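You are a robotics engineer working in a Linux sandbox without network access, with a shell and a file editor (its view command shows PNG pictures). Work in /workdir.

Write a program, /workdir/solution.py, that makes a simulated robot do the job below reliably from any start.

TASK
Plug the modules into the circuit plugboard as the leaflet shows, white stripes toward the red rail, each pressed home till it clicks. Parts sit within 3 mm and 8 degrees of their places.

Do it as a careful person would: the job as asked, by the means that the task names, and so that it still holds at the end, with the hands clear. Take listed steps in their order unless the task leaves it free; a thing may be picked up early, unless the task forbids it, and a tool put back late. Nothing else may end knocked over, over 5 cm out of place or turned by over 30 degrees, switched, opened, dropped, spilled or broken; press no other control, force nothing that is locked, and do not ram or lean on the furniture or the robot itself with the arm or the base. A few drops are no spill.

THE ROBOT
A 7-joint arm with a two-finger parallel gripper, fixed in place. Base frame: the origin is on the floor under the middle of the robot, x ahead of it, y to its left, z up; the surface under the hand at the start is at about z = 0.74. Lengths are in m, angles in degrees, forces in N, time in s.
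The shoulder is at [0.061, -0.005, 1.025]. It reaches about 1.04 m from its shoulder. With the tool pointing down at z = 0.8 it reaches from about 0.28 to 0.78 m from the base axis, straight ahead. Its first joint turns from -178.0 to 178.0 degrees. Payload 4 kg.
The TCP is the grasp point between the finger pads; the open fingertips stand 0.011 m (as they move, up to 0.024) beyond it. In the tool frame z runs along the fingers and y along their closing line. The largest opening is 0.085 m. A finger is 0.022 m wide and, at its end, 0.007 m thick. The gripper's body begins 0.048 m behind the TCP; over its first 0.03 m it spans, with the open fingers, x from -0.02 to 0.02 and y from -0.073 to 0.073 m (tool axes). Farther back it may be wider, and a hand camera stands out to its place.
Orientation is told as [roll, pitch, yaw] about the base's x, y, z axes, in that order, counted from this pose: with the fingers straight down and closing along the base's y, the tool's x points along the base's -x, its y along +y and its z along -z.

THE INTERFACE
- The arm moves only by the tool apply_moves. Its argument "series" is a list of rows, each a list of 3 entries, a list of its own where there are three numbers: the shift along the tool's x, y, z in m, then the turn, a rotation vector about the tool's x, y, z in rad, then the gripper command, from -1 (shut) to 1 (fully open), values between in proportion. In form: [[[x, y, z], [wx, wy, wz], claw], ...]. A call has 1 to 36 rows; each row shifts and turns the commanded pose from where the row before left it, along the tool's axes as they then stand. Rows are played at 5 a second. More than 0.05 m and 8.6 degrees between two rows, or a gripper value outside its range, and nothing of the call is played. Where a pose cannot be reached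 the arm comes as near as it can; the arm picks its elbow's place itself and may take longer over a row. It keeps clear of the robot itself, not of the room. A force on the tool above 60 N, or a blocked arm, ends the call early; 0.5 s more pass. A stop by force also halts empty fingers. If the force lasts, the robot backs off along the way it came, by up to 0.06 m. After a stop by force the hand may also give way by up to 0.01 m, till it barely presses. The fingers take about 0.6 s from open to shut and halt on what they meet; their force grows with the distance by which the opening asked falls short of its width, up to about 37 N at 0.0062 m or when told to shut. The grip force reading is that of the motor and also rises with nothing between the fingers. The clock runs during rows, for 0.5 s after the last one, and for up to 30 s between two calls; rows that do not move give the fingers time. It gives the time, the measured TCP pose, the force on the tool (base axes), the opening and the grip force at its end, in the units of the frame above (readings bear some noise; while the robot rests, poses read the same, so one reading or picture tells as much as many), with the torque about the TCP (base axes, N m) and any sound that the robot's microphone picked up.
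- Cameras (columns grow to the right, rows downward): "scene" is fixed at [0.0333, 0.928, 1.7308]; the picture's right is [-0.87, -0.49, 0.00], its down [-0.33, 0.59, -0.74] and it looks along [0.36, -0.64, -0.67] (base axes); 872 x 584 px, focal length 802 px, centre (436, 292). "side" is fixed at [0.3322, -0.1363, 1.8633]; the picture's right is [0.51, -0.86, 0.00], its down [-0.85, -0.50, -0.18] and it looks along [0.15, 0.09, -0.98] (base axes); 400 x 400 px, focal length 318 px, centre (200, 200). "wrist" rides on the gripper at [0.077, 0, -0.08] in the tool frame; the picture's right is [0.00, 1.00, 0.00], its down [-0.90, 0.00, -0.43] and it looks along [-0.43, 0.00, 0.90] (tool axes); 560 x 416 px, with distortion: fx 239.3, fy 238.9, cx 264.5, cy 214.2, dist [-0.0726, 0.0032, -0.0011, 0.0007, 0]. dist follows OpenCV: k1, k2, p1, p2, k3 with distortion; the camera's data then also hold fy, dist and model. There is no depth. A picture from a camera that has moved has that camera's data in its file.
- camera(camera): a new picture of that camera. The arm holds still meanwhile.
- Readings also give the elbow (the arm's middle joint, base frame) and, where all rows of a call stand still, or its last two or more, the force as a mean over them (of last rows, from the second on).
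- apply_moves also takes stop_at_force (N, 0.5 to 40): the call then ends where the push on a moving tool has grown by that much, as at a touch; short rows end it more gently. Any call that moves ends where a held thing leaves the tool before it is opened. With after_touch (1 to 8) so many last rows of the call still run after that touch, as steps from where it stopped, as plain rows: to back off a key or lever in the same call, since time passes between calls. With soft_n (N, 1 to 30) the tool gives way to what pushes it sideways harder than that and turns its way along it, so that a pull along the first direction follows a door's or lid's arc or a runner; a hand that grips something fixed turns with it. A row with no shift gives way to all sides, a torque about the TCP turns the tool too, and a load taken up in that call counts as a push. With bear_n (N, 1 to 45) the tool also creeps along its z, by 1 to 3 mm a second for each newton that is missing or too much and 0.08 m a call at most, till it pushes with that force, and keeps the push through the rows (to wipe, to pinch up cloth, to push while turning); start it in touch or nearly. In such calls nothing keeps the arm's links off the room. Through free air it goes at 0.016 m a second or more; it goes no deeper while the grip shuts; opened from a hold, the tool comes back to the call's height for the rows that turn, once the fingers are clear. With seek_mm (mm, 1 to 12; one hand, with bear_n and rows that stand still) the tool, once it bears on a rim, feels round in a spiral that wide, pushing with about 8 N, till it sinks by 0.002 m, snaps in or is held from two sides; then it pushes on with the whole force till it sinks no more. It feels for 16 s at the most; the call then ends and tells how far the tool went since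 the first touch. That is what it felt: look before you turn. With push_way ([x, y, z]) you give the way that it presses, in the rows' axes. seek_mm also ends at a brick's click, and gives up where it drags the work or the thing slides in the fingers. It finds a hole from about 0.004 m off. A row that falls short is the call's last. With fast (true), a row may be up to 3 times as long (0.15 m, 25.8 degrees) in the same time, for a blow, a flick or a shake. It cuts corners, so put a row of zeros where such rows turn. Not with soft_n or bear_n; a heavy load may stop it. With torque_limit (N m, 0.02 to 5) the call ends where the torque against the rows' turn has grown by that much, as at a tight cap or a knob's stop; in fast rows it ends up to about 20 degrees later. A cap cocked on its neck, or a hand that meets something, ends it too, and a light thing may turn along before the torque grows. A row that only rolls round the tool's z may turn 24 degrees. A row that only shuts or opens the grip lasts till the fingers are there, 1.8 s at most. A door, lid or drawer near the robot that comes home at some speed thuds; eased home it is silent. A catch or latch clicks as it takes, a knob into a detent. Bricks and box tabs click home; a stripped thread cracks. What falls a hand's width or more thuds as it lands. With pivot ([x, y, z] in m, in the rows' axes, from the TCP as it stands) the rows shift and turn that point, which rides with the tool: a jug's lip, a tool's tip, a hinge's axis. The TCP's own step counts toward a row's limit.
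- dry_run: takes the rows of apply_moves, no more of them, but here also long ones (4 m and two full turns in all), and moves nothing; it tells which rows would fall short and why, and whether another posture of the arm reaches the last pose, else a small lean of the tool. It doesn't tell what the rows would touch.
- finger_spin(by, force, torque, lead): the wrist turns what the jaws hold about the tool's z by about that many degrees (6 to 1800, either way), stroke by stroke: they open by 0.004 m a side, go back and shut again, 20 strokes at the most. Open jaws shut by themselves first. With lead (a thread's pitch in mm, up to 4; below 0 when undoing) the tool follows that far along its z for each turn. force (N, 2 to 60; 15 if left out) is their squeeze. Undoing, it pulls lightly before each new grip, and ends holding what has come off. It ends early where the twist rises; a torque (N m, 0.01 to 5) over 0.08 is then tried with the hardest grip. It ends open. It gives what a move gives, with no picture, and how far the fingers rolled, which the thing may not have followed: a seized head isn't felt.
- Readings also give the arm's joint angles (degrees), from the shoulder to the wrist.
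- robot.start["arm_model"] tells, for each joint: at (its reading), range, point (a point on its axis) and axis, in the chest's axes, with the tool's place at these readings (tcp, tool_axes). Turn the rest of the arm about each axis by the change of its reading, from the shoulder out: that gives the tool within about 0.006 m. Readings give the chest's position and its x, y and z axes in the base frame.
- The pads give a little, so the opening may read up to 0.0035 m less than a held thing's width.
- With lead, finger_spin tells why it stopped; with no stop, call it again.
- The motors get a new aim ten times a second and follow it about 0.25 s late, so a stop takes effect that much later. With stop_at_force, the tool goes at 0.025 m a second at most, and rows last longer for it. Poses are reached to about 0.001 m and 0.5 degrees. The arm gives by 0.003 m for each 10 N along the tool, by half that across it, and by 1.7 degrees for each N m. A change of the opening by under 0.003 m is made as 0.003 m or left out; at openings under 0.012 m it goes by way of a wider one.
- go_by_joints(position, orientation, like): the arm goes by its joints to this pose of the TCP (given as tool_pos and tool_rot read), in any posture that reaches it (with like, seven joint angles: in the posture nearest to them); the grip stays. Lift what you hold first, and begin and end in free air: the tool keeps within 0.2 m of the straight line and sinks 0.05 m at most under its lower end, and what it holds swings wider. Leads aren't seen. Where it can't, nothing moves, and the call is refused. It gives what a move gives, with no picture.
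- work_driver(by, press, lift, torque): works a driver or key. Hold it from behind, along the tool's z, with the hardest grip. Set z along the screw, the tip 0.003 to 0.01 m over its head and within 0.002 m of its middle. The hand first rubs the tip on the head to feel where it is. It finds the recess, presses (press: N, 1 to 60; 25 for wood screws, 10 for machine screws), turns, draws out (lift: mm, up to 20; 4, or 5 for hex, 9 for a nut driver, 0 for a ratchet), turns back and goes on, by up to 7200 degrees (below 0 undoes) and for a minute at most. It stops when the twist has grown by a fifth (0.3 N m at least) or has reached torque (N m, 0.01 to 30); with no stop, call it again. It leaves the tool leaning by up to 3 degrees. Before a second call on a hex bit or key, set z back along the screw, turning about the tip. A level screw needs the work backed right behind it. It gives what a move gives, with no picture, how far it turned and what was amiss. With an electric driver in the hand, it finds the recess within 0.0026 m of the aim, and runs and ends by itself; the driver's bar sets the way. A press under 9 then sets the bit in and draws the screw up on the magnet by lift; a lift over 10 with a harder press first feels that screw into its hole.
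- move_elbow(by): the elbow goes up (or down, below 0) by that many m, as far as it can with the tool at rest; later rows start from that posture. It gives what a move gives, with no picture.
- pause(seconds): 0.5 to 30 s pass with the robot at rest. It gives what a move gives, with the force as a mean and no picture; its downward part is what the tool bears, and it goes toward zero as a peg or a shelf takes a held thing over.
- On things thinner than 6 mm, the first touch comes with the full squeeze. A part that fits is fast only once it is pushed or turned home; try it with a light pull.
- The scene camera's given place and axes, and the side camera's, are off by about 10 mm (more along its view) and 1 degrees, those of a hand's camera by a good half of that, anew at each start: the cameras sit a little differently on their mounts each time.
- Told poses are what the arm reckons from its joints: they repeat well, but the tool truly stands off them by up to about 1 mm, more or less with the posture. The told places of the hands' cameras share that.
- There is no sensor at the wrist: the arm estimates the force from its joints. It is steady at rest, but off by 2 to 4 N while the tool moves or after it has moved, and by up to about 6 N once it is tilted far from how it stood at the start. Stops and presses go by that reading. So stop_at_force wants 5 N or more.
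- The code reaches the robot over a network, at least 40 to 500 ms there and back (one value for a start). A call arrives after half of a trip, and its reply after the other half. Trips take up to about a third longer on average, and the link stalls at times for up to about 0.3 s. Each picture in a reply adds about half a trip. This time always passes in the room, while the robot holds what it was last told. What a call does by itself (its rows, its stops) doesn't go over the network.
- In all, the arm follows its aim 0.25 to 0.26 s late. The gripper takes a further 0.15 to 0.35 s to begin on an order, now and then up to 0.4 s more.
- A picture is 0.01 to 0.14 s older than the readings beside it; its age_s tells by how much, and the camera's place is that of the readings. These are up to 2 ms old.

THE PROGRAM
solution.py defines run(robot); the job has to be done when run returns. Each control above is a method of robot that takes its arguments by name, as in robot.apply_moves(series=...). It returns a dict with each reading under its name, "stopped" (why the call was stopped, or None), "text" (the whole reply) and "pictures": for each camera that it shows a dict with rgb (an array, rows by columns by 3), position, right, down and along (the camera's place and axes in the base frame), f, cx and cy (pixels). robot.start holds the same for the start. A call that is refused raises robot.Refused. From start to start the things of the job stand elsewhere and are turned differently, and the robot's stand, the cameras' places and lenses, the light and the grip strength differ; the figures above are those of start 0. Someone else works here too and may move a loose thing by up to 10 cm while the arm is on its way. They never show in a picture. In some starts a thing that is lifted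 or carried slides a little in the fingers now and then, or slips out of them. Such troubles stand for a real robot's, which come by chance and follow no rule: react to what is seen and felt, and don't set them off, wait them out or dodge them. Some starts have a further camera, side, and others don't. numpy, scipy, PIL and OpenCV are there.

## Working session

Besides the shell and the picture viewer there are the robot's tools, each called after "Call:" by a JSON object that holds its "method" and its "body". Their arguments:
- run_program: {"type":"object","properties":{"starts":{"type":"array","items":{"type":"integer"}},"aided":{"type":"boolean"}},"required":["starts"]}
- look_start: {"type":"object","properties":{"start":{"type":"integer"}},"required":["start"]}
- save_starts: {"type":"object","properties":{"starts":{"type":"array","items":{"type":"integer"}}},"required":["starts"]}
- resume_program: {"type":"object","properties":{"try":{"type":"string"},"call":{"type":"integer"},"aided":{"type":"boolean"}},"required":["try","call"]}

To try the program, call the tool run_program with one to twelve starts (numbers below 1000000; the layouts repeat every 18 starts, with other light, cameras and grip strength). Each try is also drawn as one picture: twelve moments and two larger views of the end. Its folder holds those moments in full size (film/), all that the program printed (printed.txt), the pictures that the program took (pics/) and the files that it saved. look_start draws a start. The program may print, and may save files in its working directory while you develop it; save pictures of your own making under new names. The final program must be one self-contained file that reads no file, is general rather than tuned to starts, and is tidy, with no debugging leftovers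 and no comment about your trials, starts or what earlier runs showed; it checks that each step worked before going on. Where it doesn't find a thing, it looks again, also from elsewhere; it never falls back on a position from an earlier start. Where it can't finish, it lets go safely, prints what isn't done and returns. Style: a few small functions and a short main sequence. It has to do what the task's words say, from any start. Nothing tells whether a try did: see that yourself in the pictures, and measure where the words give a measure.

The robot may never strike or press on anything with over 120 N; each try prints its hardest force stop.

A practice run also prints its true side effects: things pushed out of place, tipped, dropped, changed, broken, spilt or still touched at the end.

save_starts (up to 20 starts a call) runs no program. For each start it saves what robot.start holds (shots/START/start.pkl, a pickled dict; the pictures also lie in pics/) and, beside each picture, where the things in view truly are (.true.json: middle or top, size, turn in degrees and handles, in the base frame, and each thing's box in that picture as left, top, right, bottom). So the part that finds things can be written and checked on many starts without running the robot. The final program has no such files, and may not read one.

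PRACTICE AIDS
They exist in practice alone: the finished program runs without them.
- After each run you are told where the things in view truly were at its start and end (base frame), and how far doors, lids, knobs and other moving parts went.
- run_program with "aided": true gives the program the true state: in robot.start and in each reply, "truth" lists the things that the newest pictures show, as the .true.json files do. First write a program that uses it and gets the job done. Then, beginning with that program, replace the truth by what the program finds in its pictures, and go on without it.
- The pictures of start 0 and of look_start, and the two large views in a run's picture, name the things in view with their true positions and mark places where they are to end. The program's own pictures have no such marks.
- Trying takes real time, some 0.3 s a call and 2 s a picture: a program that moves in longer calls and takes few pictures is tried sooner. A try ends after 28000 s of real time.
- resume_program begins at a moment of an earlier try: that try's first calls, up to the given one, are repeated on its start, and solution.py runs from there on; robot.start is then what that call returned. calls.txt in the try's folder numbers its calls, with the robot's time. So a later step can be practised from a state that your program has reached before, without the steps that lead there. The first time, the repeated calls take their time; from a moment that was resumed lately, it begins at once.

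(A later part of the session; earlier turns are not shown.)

Call:
{"method": "run_program", "body": {"starts": [203,210,301,31415,27182,16180,14142,57721,69314,86602,73205,22360]}}

```text
start 203: the program ran to its end; ended at 1014 s after 633 calls; force stops 0; side effects: none; picture: runs/032_start203/film.png
truly, at the start (base frame, m): circuit plugboard middle [0.615, 0.02, 0.755], turned -90.0 degrees; fuse module middle [0.595, 0.275, 0.766], turned -90.0 degrees; link module middle [0.595, -0.3, 0.765], turned -90.0 degrees; link module middle [0.665, -0.235, 0.765], turned -90.0 degrees; blue resistor module middle [0.525, 0.34, 0.766], turned -90.0 degrees; red lamp module middle [0.665, 0.275, 0.769], turned -90.0 degrees; diode module middle [0.525, 0.405, 0.766], turned -90.0 degrees; beige resistor module middle [0.493, -0.191, 0.757], turned -76.0 degrees; yellow lamp module middle [0.525, 0.275, 0.769], turned -90.0 degrees; link module middle [0.581, -0.162, 0.752], turned 98.0 degrees; beige resistor module middle [0.781, 0.3, 0.758], turned 177.0 degrees; green lamp module middle [0.664, -0.453, 0.751], turned 16.0 degrees; diode module middle [0.525, -0.365, 0.766], turned -90.0 degrees; blue resistor module middle [0.525, -0.3, 0.766], turned -90.0 degrees; orange lamp module middle [0.546, 0.196, 0.757], turned -28.0 degrees
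truly, at the end (base frame, m): circuit plugboard middle [0.614, 0.019, 0.755], turned -90.0 degrees; fuse module middle [0.672, 0.136, 0.775], turned -90.0 degrees; link module middle [0.672, 0.078, 0.774], turned 90.0 degrees; link module middle [0.614, 0.135, 0.774], turned -90.0 degrees; blue resistor module middle [0.614, 0.077, 0.775], turned 90.0 degrees; red lamp module middle [0.556, 0.077, 0.778], turned -90.0 degrees; diode module middle [0.673, 0.02, 0.775], turned -90.0 degrees; beige resistor module middle [0.615, 0.019, 0.775], turned -90.0 degrees; yellow lamp module middle [0.557, 0.019, 0.778], turned -90.0 degrees; link module middle [0.673, -0.038, 0.774], turned -90.0 degrees; beige resistor module middle [0.615, -0.039, 0.775], turned -90.0 degrees; green lamp module middle [0.556, -0.039, 0.778], turned -90.0 degrees; diode module middle [0.673, -0.096, 0.775], turned -90.0 degrees; blue resistor module middle [0.615, -0.097, 0.775], turned -90.0 degrees; orange lamp module middle [0.556, -0.097, 0.778], turned -90.0 degrees; left module tray middle [0.615, 0.34, 0.75], turned -90.0 degrees
All modules are plugged in and sit home.

start 210: the program ran to its end; ended at 1098 s after 689 calls; force stops 0; side effects: none; picture: runs/032_start210/film.png
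truly, at the start (base frame, m): circuit plugboard middle [0.596, 0.186, 0.755], turned -176.0 degrees; fuse module middle [0.595, 0.425, 0.766], turned -90.0 degrees; link module middle [0.743, -0.04, 0.757], turned 84.0 degrees; link module middle [0.56, -0.032, 0.756], turned 93.0 degrees; blue resistor module middle [0.433, 0.597, 0.751], turned 158.0 degrees; red lamp module middle [0.665, 0.425, 0.769], turned -90.0 degrees; diode module middle [0.525, 0.555, 0.766], turned -90.0 degrees; beige resistor module middle [0.51, -0.268, 0.756], turned 120.0 degrees; yellow lamp module middle [0.504, 0.597, 0.767], turned -92.0 degrees; link module middle [0.595, -0.085, 0.765], turned -90.0 degrees; beige resistor module middle [0.61, 0.692, 0.758], turned 14.0 degrees; green lamp module middle [0.626, -0.33, 0.751], turned 90.0 degrees; diode module middle [0.525, -0.215, 0.766], turned -90.0 degrees; blue resistor module middle [0.525, -0.15, 0.766], turned -90.0 degrees; orange lamp module middle [0.582, 0.378, 0.767], turned 80.0 degrees; right module tray middle [0.615, -0.15, 0.75], turned -90.0 degrees
truly, at the end (base frame, m): circuit plugboard middle [0.593, 0.184, 0.755], turned -177.0 degrees; fuse module middle [0.712, 0.133, 0.775], turned 3.0 degrees; link module middle [0.654, 0.129, 0.774], turned -177.0 degrees; link module middle [0.539, 0.123, 0.775], turned 3.0 degrees; blue resistor module middle [0.477, 0.177, 0.775], turned 3.0 degrees; red lamp module middle [0.647, 0.246, 0.778], turned -177.0 degrees; diode module middle [0.481, 0.118, 0.775], turned -177.0 degrees; beige resistor module middle [0.593, 0.184, 0.775], turned -177.0 degrees; yellow lamp module middle [0.589, 0.242, 0.778], turned -177.0 degrees; link module middle [0.709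, 0.191, 0.774], turned -177.0 degrees; beige resistor module middle [0.535, 0.18, 0.775], turned -177.0 degrees; green lamp module middle [0.532, 0.238, 0.778], turned -177.0 degrees; diode module middle [0.597, 0.126, 0.775], turned -177.0 degrees; blue resistor module middle [0.651, 0.188, 0.775], turned 3.0 degrees; orange lamp module middle [0.474, 0.235, 0.778], turned -177.0 degrees; right module tray middle [0.613, -0.151, 0.75], turned -90.0 degrees
Step 9: the green lamp isn't under the fingers.
All modules are plugged in and sit home.

start 301: the program ran to its end; ended at 1073 s after 722 calls; force stops 0; side effects: none; picture: runs/032_start301/film.png
truly, at the start (base frame, m): circuit plugboard middle [0.676, 0.052, 0.755], turned -91.0 degrees; fuse module middle [0.609, 0.274, 0.756], turned -154.0 degrees; link module middle [0.836, -0.181, 0.759], turned -6.0 degrees; link module middle [0.653, -0.135, 0.759], turned 90.0 degrees; blue resistor module middle [0.575, 0.39, 0.766], turned -90.0 degrees; red lamp module middle [0.715, 0.325, 0.769], turned -90.0 degrees; diode module middle [0.575, 0.455, 0.766], turned -90.0 degrees; beige resistor module middle [0.505, -0.055, 0.758], turned -162.0 degrees; yellow lamp module middle [0.575, 0.325, 0.769], turned -90.0 degrees; link module middle [0.645, -0.185, 0.765], turned -90.0 degrees; beige resistor module middle [0.711, 0.567, 0.751], turned 23.0 degrees; green lamp module middle [0.672, -0.396, 0.752], turned -100.0 degrees; diode module middle [0.575, -0.315, 0.766], turned -90.0 degrees; blue resistor module middle [0.575, -0.25, 0.766], turned -90.0 degrees; orange lamp module middle [0.645, 0.39, 0.769], turned -90.0 degrees; right module tray middle [0.665, -0.25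, 0.75], turned -90.0 degrees
truly, at the end (base frame, m): circuit plugboard middle [0.675, 0.053, 0.755], turned -91.0 degrees; fuse module middle [0.735, 0.168, 0.775], turned -91.0 degrees; link module middle [0.733, -0.006, 0.774], turned -91.0 degrees; link module middle [0.735, 0.11, 0.774], turned 89.0 degrees; blue resistor module middle [0.677, 0.111, 0.775], turned 89.0 degrees; red lamp module middle [0.618, 0.112, 0.778], turned -91.0 degrees; diode module middle [0.732, -0.064, 0.775], turned -91.0 degrees; beige resistor module middle [0.675, -0.005, 0.775], turned 89.0 degrees; yellow lamp module middle [0.618, 0.054, 0.778], turned -91.0 degrees; link module middle [0.677, 0.169, 0.774], turned -91.0 degrees; beige resistor module middle [0.676, 0.053, 0.775], turned -91.0 degrees; green lamp module middle [0.617, -0.004, 0.778], turned -91.0 degrees; diode module middle [0.734, 0.052, 0.775], turned -91.0 degrees; blue resistor module middle [0.674, -0.063, 0.775], turned -91.0 degrees; orange lamp module middle [0.616, -0.062, 0.778], turned -91.0 degrees
Step 10: the beige resistor isn't where it was.
Step 10: the move ended early: stopped in row 5: the held thing left the tool.
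All modules are plugged in and sit home.

start 31415: the program ran to its end; ended at 1128 s after 621 calls; force stops 1, the hardest at 60 N; side effects: none; picture: runs/032_start31415/film.png
truly, at the start (base frame, m): circuit plugboard middle [0.615, 0.02, 0.755], turned -90.0 degrees; fuse module middle [0.595, 0.275, 0.766], turned -90.0 degrees; link module middle [0.595, -0.3, 0.765], turned -90.0 degrees; link module middle [0.665, -0.235, 0.765], turned -90.0 degrees; blue resistor module middle [0.525, 0.34, 0.766], turned -90.0 degrees; red lamp module middle [0.665, 0.275, 0.769], turned -90.0 degrees; diode module middle [0.525, 0.405, 0.766], turned -90.0 degrees; beige resistor module middle [0.492, -0.191, 0.757], turned -76.0 degrees; yellow lamp module middle [0.525, 0.275, 0.769], turned -90.0 degrees; link module middle [0.581, -0.162, 0.752], turned 98.0 degrees; beige resistor module middle [0.781, 0.3, 0.758], turned 177.0 degrees; green lamp module middle [0.664, -0.453, 0.751], turned 16.0 degrees; diode module middle [0.525, -0.365, 0.766], turned -90.0 degrees; blue resistor module middle [0.525, -0.3, 0.766], turned -90.0 degrees; orange lamp module middle [0.546, 0.196, 0.757], turned -28.0 degrees; left module tray middle [0.615, 0.34, 0.75], turned -90.0 degrees
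truly, at the end (base frame, m): circuit plugboard middle [0.614, 0.02, 0.755], turned -90.0 degrees; fuse module middle [0.672, 0.136, 0.775], turned -90.0 degrees; link module middle [0.672, 0.078, 0.774], turned 90.0 degrees; link module middle [0.614, 0.136, 0.774], turned -90.0 degrees; blue resistor module middle [0.614, 0.078, 0.775], turned 90.0 degrees; red lamp module middle [0.556, 0.078, 0.778], turned -90.0 degrees; diode module middle [0.672, -0.096, 0.775], turned -90.0 degrees; beige resistor module middle [0.614, 0.02, 0.775], turned -90.0 degrees; yellow lamp module middle [0.556, 0.02, 0.778], turned -90.0 degrees; link module middle [0.672, -0.038, 0.774], turned -90.0 degrees; beige resistor module middle [0.614, -0.038, 0.775], turned -90.0 degrees; green lamp module middle [0.556, -0.038, 0.778], turned -90.0 degrees; diode module middle [0.672, 0.02, 0.775], turned -90.0 degrees; blue resistor module middle [0.614, -0.096, 0.775], turned 90.0 degrees; orange lamp module middle [0.556, -0.096, 0.778], turned -90.0 degrees; left module tray middle [0.615, 0.34, 0.75], turned -90.0 degrees
All modules are plugged in and sit home.

start 27182: the program ran to its end; ended at 1207 s after 684 calls; force stops 2, the hardest at 60 N; side effects: none; picture: runs/032_start27182/film.png
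truly, at the start (base frame, m): circuit plugboard middle [0.683, 0.024, 0.755], turned -95.0 degrees; fuse module middle [0.647, 0.287, 0.766], turned -91.0 degrees; link module middle [0.645, -0.3, 0.765], turned -90.0 degrees; link module middle [0.827, -0.264, 0.752], turned -4.0 degrees; blue resistor module middle [0.579, 0.354, 0.766], turned -91.0 degrees; red lamp module middle [0.635, 0.237, 0.76], turned -92.0 degrees; diode module middle [0.568, 0.47, 0.756], turned 100.0 degrees; beige resistor module middle [0.442, -0.42, 0.751], turned 169.0 degrees; yellow lamp module middle [0.577, 0.289, 0.769], turned -91.0 degrees; link module middle [0.655, -0.15, 0.759], turned 150.0 degrees; beige resistor module middle [0.65, 0.417, 0.766], turned 89.0 degrees; green lamp module middle [0.606, -0.415, 0.767], turned 58.0 degrees; diode module middle [0.575, -0.365, 0.766], turned -90.0 degrees; blue resistor module middle [0.489, -0.359, 0.751], turned 101.0 degrees; orange lamp module middle [0.678, 0.468, 0.76], turned 89.0 degrees; right module tray middle [0.665, -0.3, 0.75], turned -90.0 degrees
truly, at the end (base frame, m): circuit plugboard middle [0.683, 0.024, 0.755], turned -95.0 degrees; fuse module middle [0.751, 0.135, 0.775], turned -95.0 degrees; link module middle [0.693, 0.139, 0.774], turned -95.0 degrees; link module middle [0.746, 0.077, 0.774], turned -95.0 degrees; blue resistor module middle [0.688, 0.081, 0.775], turned 85.0 degrees; red lamp module middle [0.63, 0.086, 0.778], turned -95.0 degrees; diode module middle [0.732, -0.097, 0.775], turned -95.0 degrees; beige resistor module middle [0.679, -0.034, 0.775], turned -95.0 degrees; yellow lamp module middle [0.626, 0.028, 0.778], turned -95.0 degrees; link module middle [0.736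, -0.039, 0.774], turned -95.0 degrees; beige resistor module middle [0.684, 0.024, 0.775], turned -95.0 degrees; green lamp module middle [0.621, -0.029, 0.778], turned -95.0 degrees; diode module middle [0.741, 0.019, 0.775], turned -95.0 degrees; blue resistor module middle [0.674, -0.092, 0.775], turned -95.0 degrees; orange lamp module middle [0.616, -0.087, 0.778], turned -95.0 degrees
truly, parts that move: sandwich press switch turns from -7 (shut) to 7 (open) degrees: -7 at the start, -7 to -7 on the way, -7 at the end
All modules are plugged in and sit home.

start 16180: the program ran to its end; ended at 1052 s after 659 calls; force stops 0; side effects: none; picture: runs/032_start16180/film.png
truly, at the start (base frame, m): circuit plugboard middle [0.615, -0.011, 0.755], turned -90.0 degrees; fuse module middle [0.781, 0.183, 0.758], turned 174.0 degrees; link module middle [0.634, -0.468, 0.761], turned -90.0 degrees; link module middle [0.665, -0.285, 0.765], turned -90.0 degrees; blue resistor module middle [0.525, 0.29, 0.766], turned -90.0 degrees; red lamp module middle [0.665, 0.225, 0.769], turned -90.0 degrees; diode module middle [0.379, 0.405, 0.758], turned 76.0 degrees; beige resistor module middle [0.525, -0.285, 0.766], turned 90.0 degrees; yellow lamp module middle [0.525, 0.225, 0.769], turned -90.0 degrees; link module middle [0.595, -0.285, 0.765], turned -90.0 degrees; beige resistor module middle [0.685, 0.45, 0.751], turned 159.0 degrees; green lamp module middle [0.566, -0.236, 0.767], turned 82.0 degrees; diode module middle [0.525, -0.415, 0.766], turned -90.0 degrees; blue resistor module middle [0.525, -0.35, 0.766], turned -90.0 degrees; orange lamp module middle [0.606, 0.406, 0.759], turned 90.0 degrees
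truly, at the end (base frame, m): circuit plugboard middle [0.611, -0.014, 0.755], turned -91.0 degrees; fuse module middle [0.672, 0.1, 0.775], turned 89.0 degrees; link module middle [0.668, -0.074, 0.775], turned 89.0 degrees; link module middle [0.614, 0.101, 0.774], turned -91.0 degrees; blue resistor module middle [0.613, 0.043, 0.775], turned -91.0 degrees; red lamp module middle [0.555, 0.045, 0.778], turned -91.0 degrees; diode module middle [0.666, -0.132, 0.775], turned -91.0 degrees; beige resistor module middle [0.611, -0.014, 0.775], turned 89.0 degrees; yellow lamp module middle [0.553, -0.013, 0.778], turned -91.0 degrees; link module middle [0.671, 0.042, 0.774], turned -91.0 degrees; beige resistor module middle [0.61, -0.072, 0.775], turned -91.0 degrees; green lamp module middle [0.552, -0.071, 0.778], turned -91.0 degrees; diode module middle [0.669, -0.016, 0.775], turned -91.0 degrees; blue resistor module middle [0.609, -0.13, 0.775], turned 89.0 degrees; orange lamp module middle [0.551, -0.129, 0.778], turned -91.0 degrees; left module tray middle [0.615, 0.29, 0.75], turned -90.0 degrees
All modules are plugged in and sit home.

start 14142: the program ran to its end; ended at 983 s after 665 calls; force stops 0; side effects: none; picture: runs/032_start14142/film.png
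truly, at the start (base frame, m): circuit plugboard middle [0.596, 0.186, 0.755], turned -176.0 degrees; fuse module middle [0.595, 0.425, 0.766], turned -90.0 degrees; link module middle [0.743, -0.04, 0.757], turned 84.0 degrees; link module middle [0.56, -0.032, 0.756], turned 93.0 degrees; blue resistor module middle [0.433, 0.597, 0.751], turned 158.0 degrees; red lamp module middle [0.665, 0.425, 0.769], turned -90.0 degrees; diode module middle [0.525, 0.555, 0.766], turned -90.0 degrees; beige resistor module middle [0.51, -0.268, 0.756], turned 120.0 degrees; yellow lamp module middle [0.504, 0.597, 0.767], turned -92.0 degrees; link module middle [0.595, -0.085, 0.765], turned -90.0 degrees; beige resistor module middle [0.61, 0.692, 0.758], turned 14.0 degrees; green lamp module middle [0.626, -0.33, 0.751], turned 90.0 degrees; diode module middle [0.525, -0.215, 0.766], turned -90.0 degrees; blue resistor module middle [0.525, -0.15, 0.766], turned -90.0 degrees; orange lamp module middle [0.582, 0.378, 0.767], turned 80.0 degrees
truly, at the end (base frame, m): circuit plugboard middle [0.593, 0.185, 0.755], turned -176.0 degrees; fuse module middle [0.713, 0.135, 0.775], turned -176.0 degrees; link module middle [0.655, 0.132, 0.774], turned 4.0 degrees; link module middle [0.539, 0.123, 0.775], turned 4.0 degrees; blue resistor module middle [0.477, 0.177, 0.775], turned 4.0 degrees; red lamp module middle [0.647, 0.247, 0.778], turned -176.0 degrees; diode module middle [0.597, 0.127, 0.775], turned -176.0 degrees; beige resistor module middle [0.593, 0.185, 0.775], turned -176.0 degrees; yellow lamp module middle [0.589, 0.243, 0.778], turned -176.0 degrees; link module middle [0.709, 0.193, 0.774], turned -176.0 degrees; beige resistor module middle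 [0.535, 0.181, 0.775], turned -176.0 degrees; green lamp module middle [0.531, 0.239, 0.778], turned -176.0 degrees; diode module middle [0.481, 0.119, 0.775], turned -176.0 degrees; blue resistor module middle [0.651, 0.189, 0.775], turned 4.0 degrees; orange lamp module middle [0.473, 0.234, 0.778], turned -176.0 degrees; right module tray middle [0.614, -0.15, 0.75], turned -90.0 degrees
All modules are plugged in and sit home.

start 57721: the program ran to its end; ended at 937 s after 643 calls; force stops 0; side effects: none; picture: runs/032_start57721/film.png
truly, at the start (base frame, m): circuit plugboard middle [0.676, 0.052, 0.755], turned -91.0 degrees; fuse module middle [0.609, 0.274, 0.756], turned -154.0 degrees; link module middle [0.836, -0.181, 0.759], turned -6.0 degrees; link module middle [0.653, -0.135, 0.759], turned 90.0 degrees; blue resistor module middle [0.575, 0.39, 0.766], turned -90.0 degrees; red lamp module middle [0.715, 0.325, 0.769], turned -90.0 degrees; diode module middle [0.575, 0.455, 0.766], turned -90.0 degrees; beige resistor module middle [0.505, -0.055, 0.758], turned -162.0 degrees; yellow lamp module middle [0.575, 0.325, 0.769], turned -90.0 degrees; link module middle [0.645, -0.185, 0.765], turned -90.0 degrees; beige resistor module middle [0.711, 0.567, 0.751], turned 23.0 degrees; green lamp module middle [0.672, -0.396, 0.752], turned -100.0 degrees; diode module middle [0.575, -0.315, 0.766], turned -90.0 degrees; blue resistor module middle [0.575, -0.25, 0.766], turned -90.0 degrees; orange lamp module middle [0.645, 0.39, 0.769], turned -90.0 degrees
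truly, at the end (base frame, m): circuit plugboard middle [0.676, 0.052, 0.755], turned -91.0 degrees; fuse module middle [0.735, 0.168, 0.775], turned -91.0 degrees; link module middle [0.733, -0.006, 0.774], turned -91.0 degrees; link module middle [0.735, 0.11, 0.774], turned 89.0 degrees; blue resistor module middle [0.675, -0.063, 0.775], turned -91.0 degrees; red lamp module middle [0.619, 0.111, 0.778], turned -91.0 degrees; diode module middle [0.733, -0.064, 0.775], turned -91.0 degrees; beige resistor module middle [0.675, -0.006, 0.775], turned -91.0 degrees; yellow lamp module middle [0.618, 0.053, 0.778], turned -91.0 degrees; link module middle [0.677, 0.168, 0.774], turned -91.0 degrees; beige resistor module middle [0.676, 0.052, 0.775], turned -91.0 degrees; green lamp module middle [0.617, -0.005, 0.778], turned -91.0 degrees; diode module middle [0.734, 0.052, 0.775], turned -91.0 degrees; blue resistor module middle [0.677, 0.11, 0.775], turned -91.0 degrees; orange lamp module middle [0.616, -0.063, 0.778], turned -91.0 degrees; left module tray middle [0.665, 0.39, 0.75], turned -90.0 degrees
Step 10: the beige resistor isn't where it was.
All modules are plugged in and sit home.

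start 69314: the program ran to its end; ended at 941 s after 646 calls; force stops 0; side effects: none; picture: runs/032_start69314/film.png
truly, at the start (base frame, m): circuit plugboard middle [0.606, -0.006, 0.755], turned -10.0 degrees; fuse module middle [0.595, 0.275, 0.766], turned -90.0 degrees; link module middle [0.577, -0.19, 0.764], turned 18.0 degrees; link module middle [0.665, -0.235, 0.765], turned -90.0 degrees; blue resistor module middle [0.525, 0.34, 0.766], turned -90.0 degrees; red lamp module middle [0.571, 0.226, 0.768], turned 170.0 degrees; diode module middle [0.408, 0.44, 0.751], turned 81.0 degrees; beige resistor module middle [0.396, -0.368, 0.751], turned -114.0 degrees; yellow lamp module middle [0.525, 0.275, 0.769], turned -90.0 degrees; link module middle [0.595, -0.235, 0.765], turned -90.0 degrees; beige resistor module middle [0.684, 0.525, 0.758], turned -43.0 degrees; green lamp module middle [0.675, -0.45, 0.752], turned -123.0 degrees; diode module middle [0.525, -0.365, 0.766], turned -90.0 degrees; blue resistor module middle [0.525, -0.3, 0.766], turned -90.0 degrees; orange lamp module middle [0.595, 0.34, 0.769], turned -90.0 degrees; left module tray middle [0.615, 0.34, 0.75], turned -90.0 degrees
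truly, at the end (base frame, m): circuit plugboard middle [0.604, -0.007, 0.755], turned -9.0 degrees; fuse module middle [0.498, 0.069, 0.775], turned -9.0 degrees; link module middle [0.555, 0.06, 0.774], turned 171.0 degrees; link module middle [0.489, 0.011, 0.774], turned 171.0 degrees; blue resistor module middle [0.546, 0.002, 0.775], turned -9.0 degrees; red lamp module middle [0.537, -0.055, 0.778], turned -9.0 degrees; diode module middle [0.727, 0.033, 0.775], turned -9.0 degrees; beige resistor module middle [0.604, -0.006, 0.775], turned -9.0 degrees; yellow lamp module middle [0.595, -0.064, 0.778], turned -9.0 degrees; link module middle [0.67, 0.042, 0.774], turned 171.0 degrees; beige resistor module middle [0.661, -0.016, 0.775], turned -9.0 degrees; green lamp module middle [0.652, -0.073, 0.778], turned -9.0 degrees; diode module middle [0.613, 0.051, 0.775], turned -9.0 degrees; blue resistor module middle [0.718, -0.024, 0.775], turned 171.0 degrees; orange lamp module middle [0.709, -0.082, 0.778], turned -9.0 degrees; right module tray middle [0.615, -0.3, 0.75], turned -90.0 degrees
All modules are plugged in and sit home.

start 86602: the program ran to its end; ended at 819 s after 594 calls; force stops 0; side effects: none; picture: runs/032_start86602/film.png
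truly, at the start (base frame, m): circuit plugboard middle [0.684, 0.025, 0.755], turned -88.0 degrees; fuse module middle [0.645, 0.275, 0.766], turned -90.0 degrees; link module middle [0.645, -0.3, 0.765], turned -90.0 degrees; link module middle [0.641, -0.158, 0.758], turned -90.0 degrees; blue resistor module middle [0.575, 0.34, 0.766], turned -90.0 degrees; red lamp module middle [0.715, 0.275, 0.769], turned -90.0 degrees; diode module middle [0.597, 0.457, 0.756], turned 100.0 degrees; beige resistor module middle [0.504, -0.164, 0.752], turned 97.0 degrees; yellow lamp module middle [0.575, 0.275, 0.769], turned -90.0 degrees; link module middle [0.645, -0.235, 0.765], turned -90.0 degrees; beige resistor module middle [0.681, 0.456, 0.764], turned -79.0 degrees; green lamp module middle [0.689, -0.416, 0.76], turned -90.0 degrees; diode module middle [0.575, -0.365, 0.766], turned -90.0 degrees; blue resistor module middle [0.575, -0.3, 0.766], turned -90.0 degrees; orange lamp module middle [0.804, 0.301, 0.768], turned 114.0 degrees; right module tray middle [0.665, -0.3, 0.75], turned -90.0 degrees
truly, at the end (base frame, m): circuit plugboard middle [0.684, 0.025, 0.755], turned -88.0 degrees; fuse module middle [0.737, 0.144, 0.775], turned -88.0 degrees; link module middle [0.679, 0.141, 0.774], turned -88.0 degrees; link module middle [0.744, -0.03, 0.774], turned -88.0 degrees; blue resistor module middle [0.682, 0.083, 0.775], turned 92.0 degrees; red lamp module middle [0.624, 0.081, 0.778], turned -88.0 degrees; diode module middle [0.747, -0.088, 0.775], turned -88.0 degrees; beige resistor module middle [0.686, -0.033, 0.775], turned -88.0 degrees; yellow lamp module middle [0.626, 0.023, 0.778], turned -88.0 degrees; link module middle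 [0.74, 0.086, 0.774], turned -88.0 degrees; beige resistor module middle [0.684, 0.025, 0.775], turned 92.0 degrees; green lamp module middle [0.628, -0.035, 0.778], turned -88.0 degrees; diode module middle [0.742, 0.028, 0.775], turned -88.0 degrees; blue resistor module middle [0.689, -0.091, 0.775], turned -88.0 degrees; orange lamp module middle [0.631, -0.093, 0.778], turned -88.0 degrees; left module tray middle [0.665, 0.339, 0.75], turned -90.0 degrees
All modules are plugged in and sit home.

start 73205: the program ran to its end; ended at 996 s after 668 calls; force stops 1, the hardest at 60 N; side effects: none; picture: runs/032_start73205/film.png
truly, at the start (base frame, m): circuit plugboard middle [0.691, 0.067, 0.755], turned -90.0 degrees; fuse module middle [0.683, 0.507, 0.76], turned 90.0 degrees; link module middle [0.805, -0.13, 0.762], turned -177.0 degrees; link module middle [0.715, -0.185, 0.765], turned -90.0 degrees; blue resistor module middle [0.575, 0.39, 0.766], turned -90.0 degrees; red lamp module middle [0.802, 0.28, 0.76], turned 180.0 degrees; diode module middle [0.474, 0.491, 0.751], turned 103.0 degrees; beige resistor module middle [0.524, -0.13, 0.762], turned 168.0 degrees; yellow lamp module middle [0.575, 0.325, 0.769], turned -90.0 degrees; link module middle [0.645, -0.185, 0.765], turned -90.0 degrees; beige resistor module middle [0.645, 0.564, 0.751], turned 59.0 degrees; green lamp module middle [0.636, -0.375, 0.762], turned -89.0 degrees; diode module middle [0.474, -0.327, 0.751], turned -174.0 degrees; blue resistor module middle [0.575, -0.25, 0.766], turned -90.0 degrees; orange lamp module middle [0.62, 0.275, 0.767], turned 110.0 degrees; right module tray middle [0.665, -0.25, 0.75], turned -90.0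 degrees
truly, at the end (base frame, m): circuit plugboard middle [0.69, 0.066, 0.755], turned -90.0 degrees; fuse module middle [0.748, 0.182, 0.775], turned 90.0 degrees; link module middle [0.749, 0.008, 0.774], turned -90.0 degrees; link module middle [0.691, 0.182, 0.774], turned -90.0 degrees; blue resistor module middle [0.691, -0.05, 0.775], turned -90.0 degrees; red lamp module middle [0.633, 0.124, 0.778], turned -90.0 degrees; diode module middle [0.748, 0.066, 0.775], turned -90.0 degrees; beige resistor module middle [0.691, 0.008, 0.775], turned 90.0 degrees; yellow lamp module middle [0.633, 0.066, 0.778], turned -90.0 degrees; link module middle [0.749, 0.124, 0.774], turned -90.0 degrees; beige resistor module middle [0.691, 0.066, 0.775], turned -90.0 degrees; green lamp module middle [0.633, 0.008, 0.778], turned -90.0 degrees; diode module middle [0.749, -0.05, 0.775], turned -90.0 degrees; blue resistor module middle [0.691, 0.124, 0.775], turned -90.0 degrees; orange lamp module middle [0.633, -0.05, 0.778], turned -90.0 degrees
All modules are plugged in and sit home.

start 22360: the program ran to its end; ended at 877 s after 591 calls; force stops 0; side effects: none; picture: runs/032_start22360/film.png
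truly, at the start (base frame, m): circuit plugboard middle [0.684, 0.025, 0.755], turned -88.0 degrees; fuse module middle [0.645, 0.275, 0.766], turned -90.0 degrees; link module middle [0.645, -0.3, 0.765], turned -90.0 degrees; link module middle [0.641, -0.158, 0.758], turned -90.0 degrees; blue resistor module middle [0.575, 0.34, 0.766], turned -90.0 degrees; red lamp module middle [0.715, 0.275, 0.769], turned -90.0 degrees; diode module middle [0.597, 0.457, 0.756], turned 100.0 degrees; beige resistor module middle [0.504, -0.164, 0.752], turned 97.0 degrees; yellow lamp module middle [0.575, 0.275, 0.769], turned -90.0 degrees; link module middle [0.645, -0.235, 0.765], turned -90.0 degrees; beige resistor module middle [0.681, 0.456, 0.764], turned -79.0 degrees; green lamp module middle [0.689, -0.416, 0.76], turned -90.0 degrees; diode module middle [0.575, -0.365, 0.766], turned -90.0 degrees; blue resistor module middle [0.575, -0.3, 0.766], turned -90.0 degrees; orange lamp module middle [0.804, 0.301, 0.768], turned 114.0 degrees; right module tray middle [0.665, -0.3, 0.75], turned -90.0 degrees
truly, at the end (base frame, m): circuit plugboard middle [0.683, 0.025, 0.755], turned -88.0 degrees; fuse module middle [0.737, 0.144, 0.775], turned -88.0 degrees; link module middle [0.679, 0.141, 0.774], turned -88.0 degrees; link module middle [0.744, -0.03, 0.775], turned -88.0 degrees; blue resistor module middle [0.689, -0.091, 0.775], turned -88.0 degrees; red lamp module middle [0.623, 0.081, 0.778], turned -88.0 degrees; diode module middle [0.746, -0.088, 0.775], turned -88.0 degrees; beige resistor module middle [0.686, -0.033, 0.775], turned -88.0 degrees; yellow lamp module middle [0.626, 0.023, 0.778], turned -88.0 degrees; link module middle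 [0.739, 0.086, 0.774], turned -88.0 degrees; beige resistor module middle [0.684, 0.025, 0.775], turned 92.0 degrees; green lamp module middle [0.628, -0.035, 0.779], turned -88.0 degrees; diode module middle [0.742, 0.028, 0.775], turned -88.0 degrees; blue resistor module middle [0.681, 0.083, 0.775], turned 92.0 degrees; orange lamp module middle [0.63, -0.093, 0.778], turned -88.0 degrees; left module tray middle [0.665, 0.339, 0.75], turned -90.0 degrees
All modules are plugged in and sit home.
```

```bash
cd /workdir && ls && ls runs | tail -30 && cat build.py
```

```text
build.py
cache
cal0.py
collect1.py
collect2.py
dev.py
devlog.py
ed.py
geo.py
kin0.py
lib.py
lib_old.py
mem.log
mkresume.py
mont.py
mv.py
mv2.py
pics
probe.py
replay.py
runs
shots
solution.py
solution_dev_bak.py
src
src_bak1
src_bak2
src_bak3
src_bak4
src_bak5
start0
summ.py
t0.txt
t1.py
t10.py
t11.py
t12.py
t13.py
t14.py
t15.py
t16.py
t17.py
t18.py
t19.py
t2.py
t20.py
t21.py
t22.py
t23.py
t24.py
t25.py
t26.py
t27.py
t28.py
t29.py
t3.py
t30.py
t31.out
t31.py
t32.py
t33.py
t34.py
t35.py
t36.py
t37.py
t38.py
t39.py
t4.py
t40.py
t41.py
t42.py
t43.py
t44.py
t45.py
t46.py
t47.py
t48.py
t49.py
t5.py
t50.py
t51.py
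t52.py
t53.py
t54.py
t55.py
t56.py
t57.py
t58.py
t59.py
t6.py
t60.py
t61.py
t7.py
t8.py
t9.py
v
026_start142
026_start143
027_start1001
027_start10010
027_start11011
027_start12012
027_start2002
027_start3003
027_start4004
027_start5005
027_start6006
027_start7007
027_start8008
027_start9009
031_start203
031_start210
031_start301
031_start5005
032_start14142
032_start16180
032_start203
032_start210
032_start22360
032_start27182
032_start301
032_start31415
032_start57721
032_start69314
032_start73205
032_start86602
import glob,sys
s='\n\n\n'.join(open(f).read().strip('\n') for f in sorted(glob.glob('/workdir/src/p*.py')))+'\n'
open('/workdir/lib.py','w').write(s)
if len(sys.argv)>1:
    extra=''.join(open(f).read() for f in sys.argv[1:] if f!='final')
    open('/workdir/solution.py','w').write(s+extra)
```

```bash
cd /workdir && for d in runs/032_start*; do echo "== $d"; python3 summ.py $d 2>&1 | tail -25 | cut -c1-200; done | head -220
```

```text
== runs/032_start14142
5.link c149 t225: m71 T38L17 >trayL50 h(-0,1,8°) NOSNAP h m96 T22 >slot h snap m94
6.yellow c196 t300: m100 T38 >slot h(1,0,5°) NOSNAP h m106(z4.8) PRESS+snap m84
7.beige c235 t361: m74 T38L34 >trayL60 h(1,1,5°) h m57 T22 >slot h snap m91
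8.diode c281 t424: m107 T22 >slot h snap m99
9.green c307 t461: m96 T38 >table90 m103 T38L28 >trayL60 h h m82 T22 >slot h NOSNAP h m87(z4.3) PRESS+snap m79
10.beige c385 t600: m88 T38L41(ev21) >table122L38 m85 T38L60 >slotL30 h snap m94
11.link c429 t670: m60 T38 >table90 m94 T38L60 >slotL30 h snap m76
12.orange c473 t740: m97 T22 >slot h snap m95
13.blue c500 t782: m85 T38L50 >slotL40 h(-0,2,5°) h h m82 T22 >slot h snap m87
14.diode c552 t880: m99 T22 >slot h snap m94
14.diode c578 t913: m107
13.blue c584 t917: m90
12.orange c590 t924: m103
11.link c596 t928: m64
10.beige c602 t932: m87
9.green c608 t938: m107
8.diode c614 t942: m95
7.beige c620 t947: m70
6.yellow c626 t953: m104
5.link c632 t956: m80
4.blue c638 t960: m73
3.red c644 t966: m111
2.fuse c650 t969: m60
1.link c656 t973: m76
  end 665 calls 163 pics 982.8 s, cpu 122
== runs/032_start16180
5.link c210 t362: m99 T22 >slot h NOSNAP h m76(z1.9) PRESS+snap m80
6.yellow c250 t433: m103 T22 >slot h snap m97
7.beige c276 t475: m84 T22 >slot h snap m85
8.diode c302 t510: m108 T22 >slot h snap m100
9.green c328 t546: m106 T38 >slot h snap m106
10.beige c354 t587: m88 T38L20 >table122 m83 T38L30 >slotL60 h snap m93
11.link c398 t655: m89 T38f4.3 >table90 m98 T38L31 >slotL60 h snap m67
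12.orange c442 t733: m99 T38 >trayL60 h(-2,3,2°) h m96 T22 >slot h snap m101
13.blue c488 t804: m102 T22 >slot h snap m101
14.diode c514 t859: m74 T38 >table122L28 m91 T38L40 >slotL50 h NOSNAP h(0,1,5°) m104 PRESS+snap m72
14.diode c572 t976: m93
13.blue c578 t981: m106
12.orange c584 t985: m89
11.link c590 t990: m97
10.beige c596 t995: m90
9.green c602 t1000: m99
8.diode c608 t1004: m107
7.beige c614 t1010: m83
6.yellow c620 t1015: m98
5.link c626 t1019: m78
4.blue c632 t1025: m96
3.red c638 t1031: m103
2.fuse c644 t1035: m59
1.link c650 t1041: m101
  end 659 calls 160 pics 1052.1 s, cpu 114
== runs/032_start203
5.link c151 t243: m98 T22 >slot h snap m78
6.yellow c177 t289: m98 T22 >slot h NOSNAP h h snap m71
7.beige c211 t352: m82 T38 >slotL50 h(-1,1,7°) NOSNAP h m96(z5.7) PRESS+snap m86
8.diode c250 t418: m115 T22 >slot h snap m99
9.green c276 t454: m99 T38 >table90 m98 T38L50(ev12) >slotL40 h snap m115
10.beige c320 t531: m75 T38L50 >table122L28 m88 T38L30 >slotL60 h snap m84
11.link c364 t608: m71 T38L16(ev24) >table90 m74 T38L30 >slotL60 h(-0,0,5°) m71 T38L31 >slotL60 h NOSNAP h m96(z4.2) PRESS+snap m79
12.orange c442 t750: m95 T38L20 >table90 m83 T38L40 >slotL50 h(2,7,11°) NOSNAP h h snap m80
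13.blue c494 t847: m99 T22 >slot h snap m93
14.diode c520 t887: m109 T22 >slot h snap m99
14.diode c546 t926: m114
13.blue c552 t932: m90
12.orange c558 t938: m94
11.link c564 t944: m96
10.beige c570 t949: m87
9.green c576 t955: m112
8.diode c582 t960: m115
7.beige c588 t965: m95
6.yellow c594 t971: m95
5.link c600 t977: m70
4.blue c606 t983: m104
3.red c612 t989: m97
2.fuse c618 t995: m59
1.link c624 t1001: m80
  end 633 calls 153 pics 1013.9 s, cpu 106
== runs/032_start210
8.diode c282 t496: m107 T22 >slot h snap m107
9.green c308 t531: m104 T38
    SETBACK in take call 317 pic 78: the green lamp isn't under the fingers [-12]
  survey calls 318-348 pics 79-88 cpu 20.9 board [0.5932 0.1834 0.7703] -176.6 boxes 21 holes 12 modules 6/6
9.green c348 t574: m103 T38L20 >table122 m97 T38L30 >trayL60 h h m98 T22 >slot h(-1,3,1°) snap m105
10.beige c414 t712: m81 T38L42 >table122L38 m88 T38L60 >slotL30 h snap m92
11.link c458 t790: m76 T38 >table90 m93 T38L61 >slotL30 h snap m90
12.orange c502 t863: m102 T22 >slot h snap m99
13.blue c529 t908: m92 T38L51 >slotL40 h m85 T38L60 >slotL30 h snap m100
14.diode c576 t987: m113 T22 >slot h(-3,1,4°) snap m93
14.diode c602 t1029: m100
13.blue c608 t1033: m104
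12.orange c614 t1037: m87
11.link c620 t1041: m107
10.beige c626 t1046: m91
9.green c632 t1050: m92
8.diode c638 t1054: m105
7.beige c644 t1060: m78
6.yellow c650 t1065: m104
5.link c656 t1069: m75
4.blue c662 t1073: m65
3.red c668 t1079: m111
2.fuse c674 t1083: m54
1.link c680 t1087: m73
  end 689 calls 170 pics 1097.5 s, cpu 148
== runs/032_start22360
5.link c149 t229: m101 T22 >slot h snap m89
6.yellow c175 t265: m98 T22 >slot h snap m101
7.beige c201 t302: m72 T22 >slot h snap m82
8.diode c228 t348: m110 T22 >slot h snap m100
9.green c254 t388: m102 T38f8.3 >table90 m104 T38L50 >slotL40 h(-0,-0,4°) snap m107
10.beige c298 t468: m84 T38L34 >slotL60 h snap m95
11.link c324 t510: m74 T38L29 >table122 m71 T38L41 >slotL50 h snap m88
12.orange c368 t580: m106 T22L20 >trayL20 h(-1,-0,6°) h m95 T22 >slot h snap m99
13.blue c414 t654: m105 T22 >slot h snap m104
14.diode c440 t693: m96 T38 >table90 m108 T38L30 >trayL60 h h m109 T22 >slot h snap m96
14.diode c504 t794: m92
13.blue c510 t798: m107
12.orange c516 t805: m99
11.link c522 t810: m72
10.beige c528 t815: m92
9.green c534 t821: m104
8.diode c540 t826: m104
7.beige c546 t832: m90
6.yellow c552 t838: m100
5.link c558 t843: m58
4.blue c564 t849: m101
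3.red c570 t855: m105
2.fuse c576 t860: m63
1.link c582 t866: m86
  end 591 calls 146 pics 877.3 s, cpu 107
== runs/032_start27182
5.link c167 t300: m64 T38L35 >table122 m96 T38L31 >slotL60 h NOSNAP h m102(z6.6) PRESS+snap m66
6.yellow c224 t407: m101 T22 >slot h snap m95
7.beige c250 t450: m91 T22 >slot h snap m88
8.diode c276 t499: m113 T22 >slot h snap m112
9.green c302 t539: m115 T38 >slot h snap m111
10.beige c328 t595: m94 T38L40 >slotL50 h(-1,2,6°) snap m100
11.link c355 t654: m59 T22 >table90 m69 T22L40(ev39) >trayL50 h h m88 T22 >slot h snap m88
12.orange c419 t780: m93 T38f8.5L19 >table90 m102 T38L50 >slotL40 h NOSNAP h m94(z4.7) PRESS+snap m104
13.blue c476 t895: m94 T38 >table90 m93 T38L30 >slotL60 h NOSNAP h m103(z5.2) PRESS+snap m85
14.diode c533 t1000: m98 T38 >table90 m116 T38L30 >trayL60 h h m112 T22 >slot h snap m103
14.diode c597 t1111: m112
13.blue c603 t1117: m101
12.orange c609 t1124: m99
11.link c615 t1130: m99
10.beige c621 t1136: m97
9.green c627 t1143: m108
8.diode c633 t1148: m111
7.beige c639 t1154: m81
6.yellow c645 t1161: m108
5.link c651 t1167: m92
4.blue c657 t1173: m87
3.red c663 t1180: m111
2.fuse c669 t1186: m76
1.link c675 t1192: m84
  end 684 calls 164 pics 1206.8 s, cpu 190
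== runs/032_start301
    SETBACK in measure call 368 pic 87: the beige resistor isn't where it was [39, -22, 18]
  survey calls 369-399 pics 88-97 cpu 20.1 board [0.6762 0.053  0.7709] -90.6 boxes 21 holes 11 modules 5/5
10.beige c399 t602: m93(n3) T38 >table122L38
    SETBACK in put call 416 pic 101: the move ended early: stopped in row 5: the held thing left the tool []
  survey calls 419-449 pics 102-111 cpu 22.3 board [0.6764 0.0529 0.7709] -90.6 boxes 21 holes 11 modules 5/5
10.beige c449 t675: m91 T38L30 >slotL60 h(-4,2,2°) snap m95
11.link c475 t734: m61(n3) T40f5.3 >table122L42 m90 T38L41 >slotL50 h(-3,4,3°) m88 T38L40 >slotL50 h snap m80
12.orange c543 t848: m103 T22 >slot h NOSNAP h m75(z6.3) PRESS+snap m90
13.blue c583 t919: m104 T22 >slot h snap m89
14.diode c609 t959: m106 T22 >slot h snap m104
14.diode c635 t998: m111
13.blue c641 t1003: m99
12.orange c647 t1008: m91
11.link c653 t1012: m100
10.beige c659 t1017: m89
9.green c665 t1021: m97
8.diode c671 t1025: m104
7.beige c677 t1031: m83
6.yellow c683 t1036: m93
5.link c689 t1040: m84
4.blue c695 t1046: m98
3.red c701 t1052: m103
2.fuse c707 t1056: m71
1.link c713 t1062: m107
  end 722 calls 180 pics 1072.5 s, cpu 205
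== runs/032_start31415
5.link c149 t284: m95 T22 >slot h snap m75
6.yellow c175 t337: m98 T22 >slot h snap m106
7.beige c201 t381: m72 T38L22 >slotL40 h(-0,2,4°) NOSNAP h(-1,-1,4°) m90(z6.3) PRESS+snap m82
8.diode c240 t454: m100 T22 >slot h snap m99
9.green c266 t499: m98 T38 >table90 m97 T38L50 >slotL40 h NOSNAP h m104(z3.9) PRESS+snap m95
10.beige c323 t620: m59 T38L50 >table122L28 m87 T38L30 >slotL60 h snap m93
11.link c367 t707: m60 T38 >table90 m93 T38L30 >slotL60 h NOSNAP h m98(z5.6) PRESS+snap m68
12.orange c424 t818: m88 T38L22 >table90 m79 T38L30 >slotL60 h snap m98
13.blue c468 t902: m93 T22 >slot h snap m97
14.diode c495 t957: m111 T22 >slot h snap m101
14.diode c521 t1001: m107
13.blue c527 t1007: m83
12.orange c533 t1016: m94
11.link c539 t1022: m97
10.beige c545 t1029: m83
9.green c551 t1036: m113
8.diode c557 t1042: m99(z1.5) PRESS m104
7.beige c576 t1073: m99
6.yellow c582 t1079: m93
5.link c588 t1085: m85
4.blue c594 t1093: m86
3.red c600 t1102: m109
2.fuse c606 t1108: m70
1.link c612 t1114: m97
  end 621 calls 150 pics 1127.7 s, cpu 104
== runs/032_start57721
8.diode c276 t414: m106 T22 >slot h(-2,3,0°) snap m104
9.green c302 t449: m94 T38L16 >table122 m96 T38L30 >slotL60 h snap m86
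10.beige c346 t526:
    SETBACK in measure call 355 pic 84: the beige resistor isn't where it was [4, -11]
  survey calls 356-386 pics 85-94 cpu 40.7 board [0.675  0.0521 0.77  ] -90.7 boxes 21 holes 11 modules 5/5
10.beige c386 t560: m95 T38 >table90 m88 T38L30 >slotL60 h snap m72
11.link c431 t663: m63(n3) T40f6.8L17 >table122L47 m89 T38L41 >slotL50 h(-1,1,6°) snap m72
12.orange c478 t738: m87 T22 >slot h(-3,2,0°) snap m90
13.blue c504 t786: m67 T22 >slot h(-2,3,0°) snap m96
14.diode c530 t827: m102 T22 >slot h snap m104
14.diode c556 t864: m107
```

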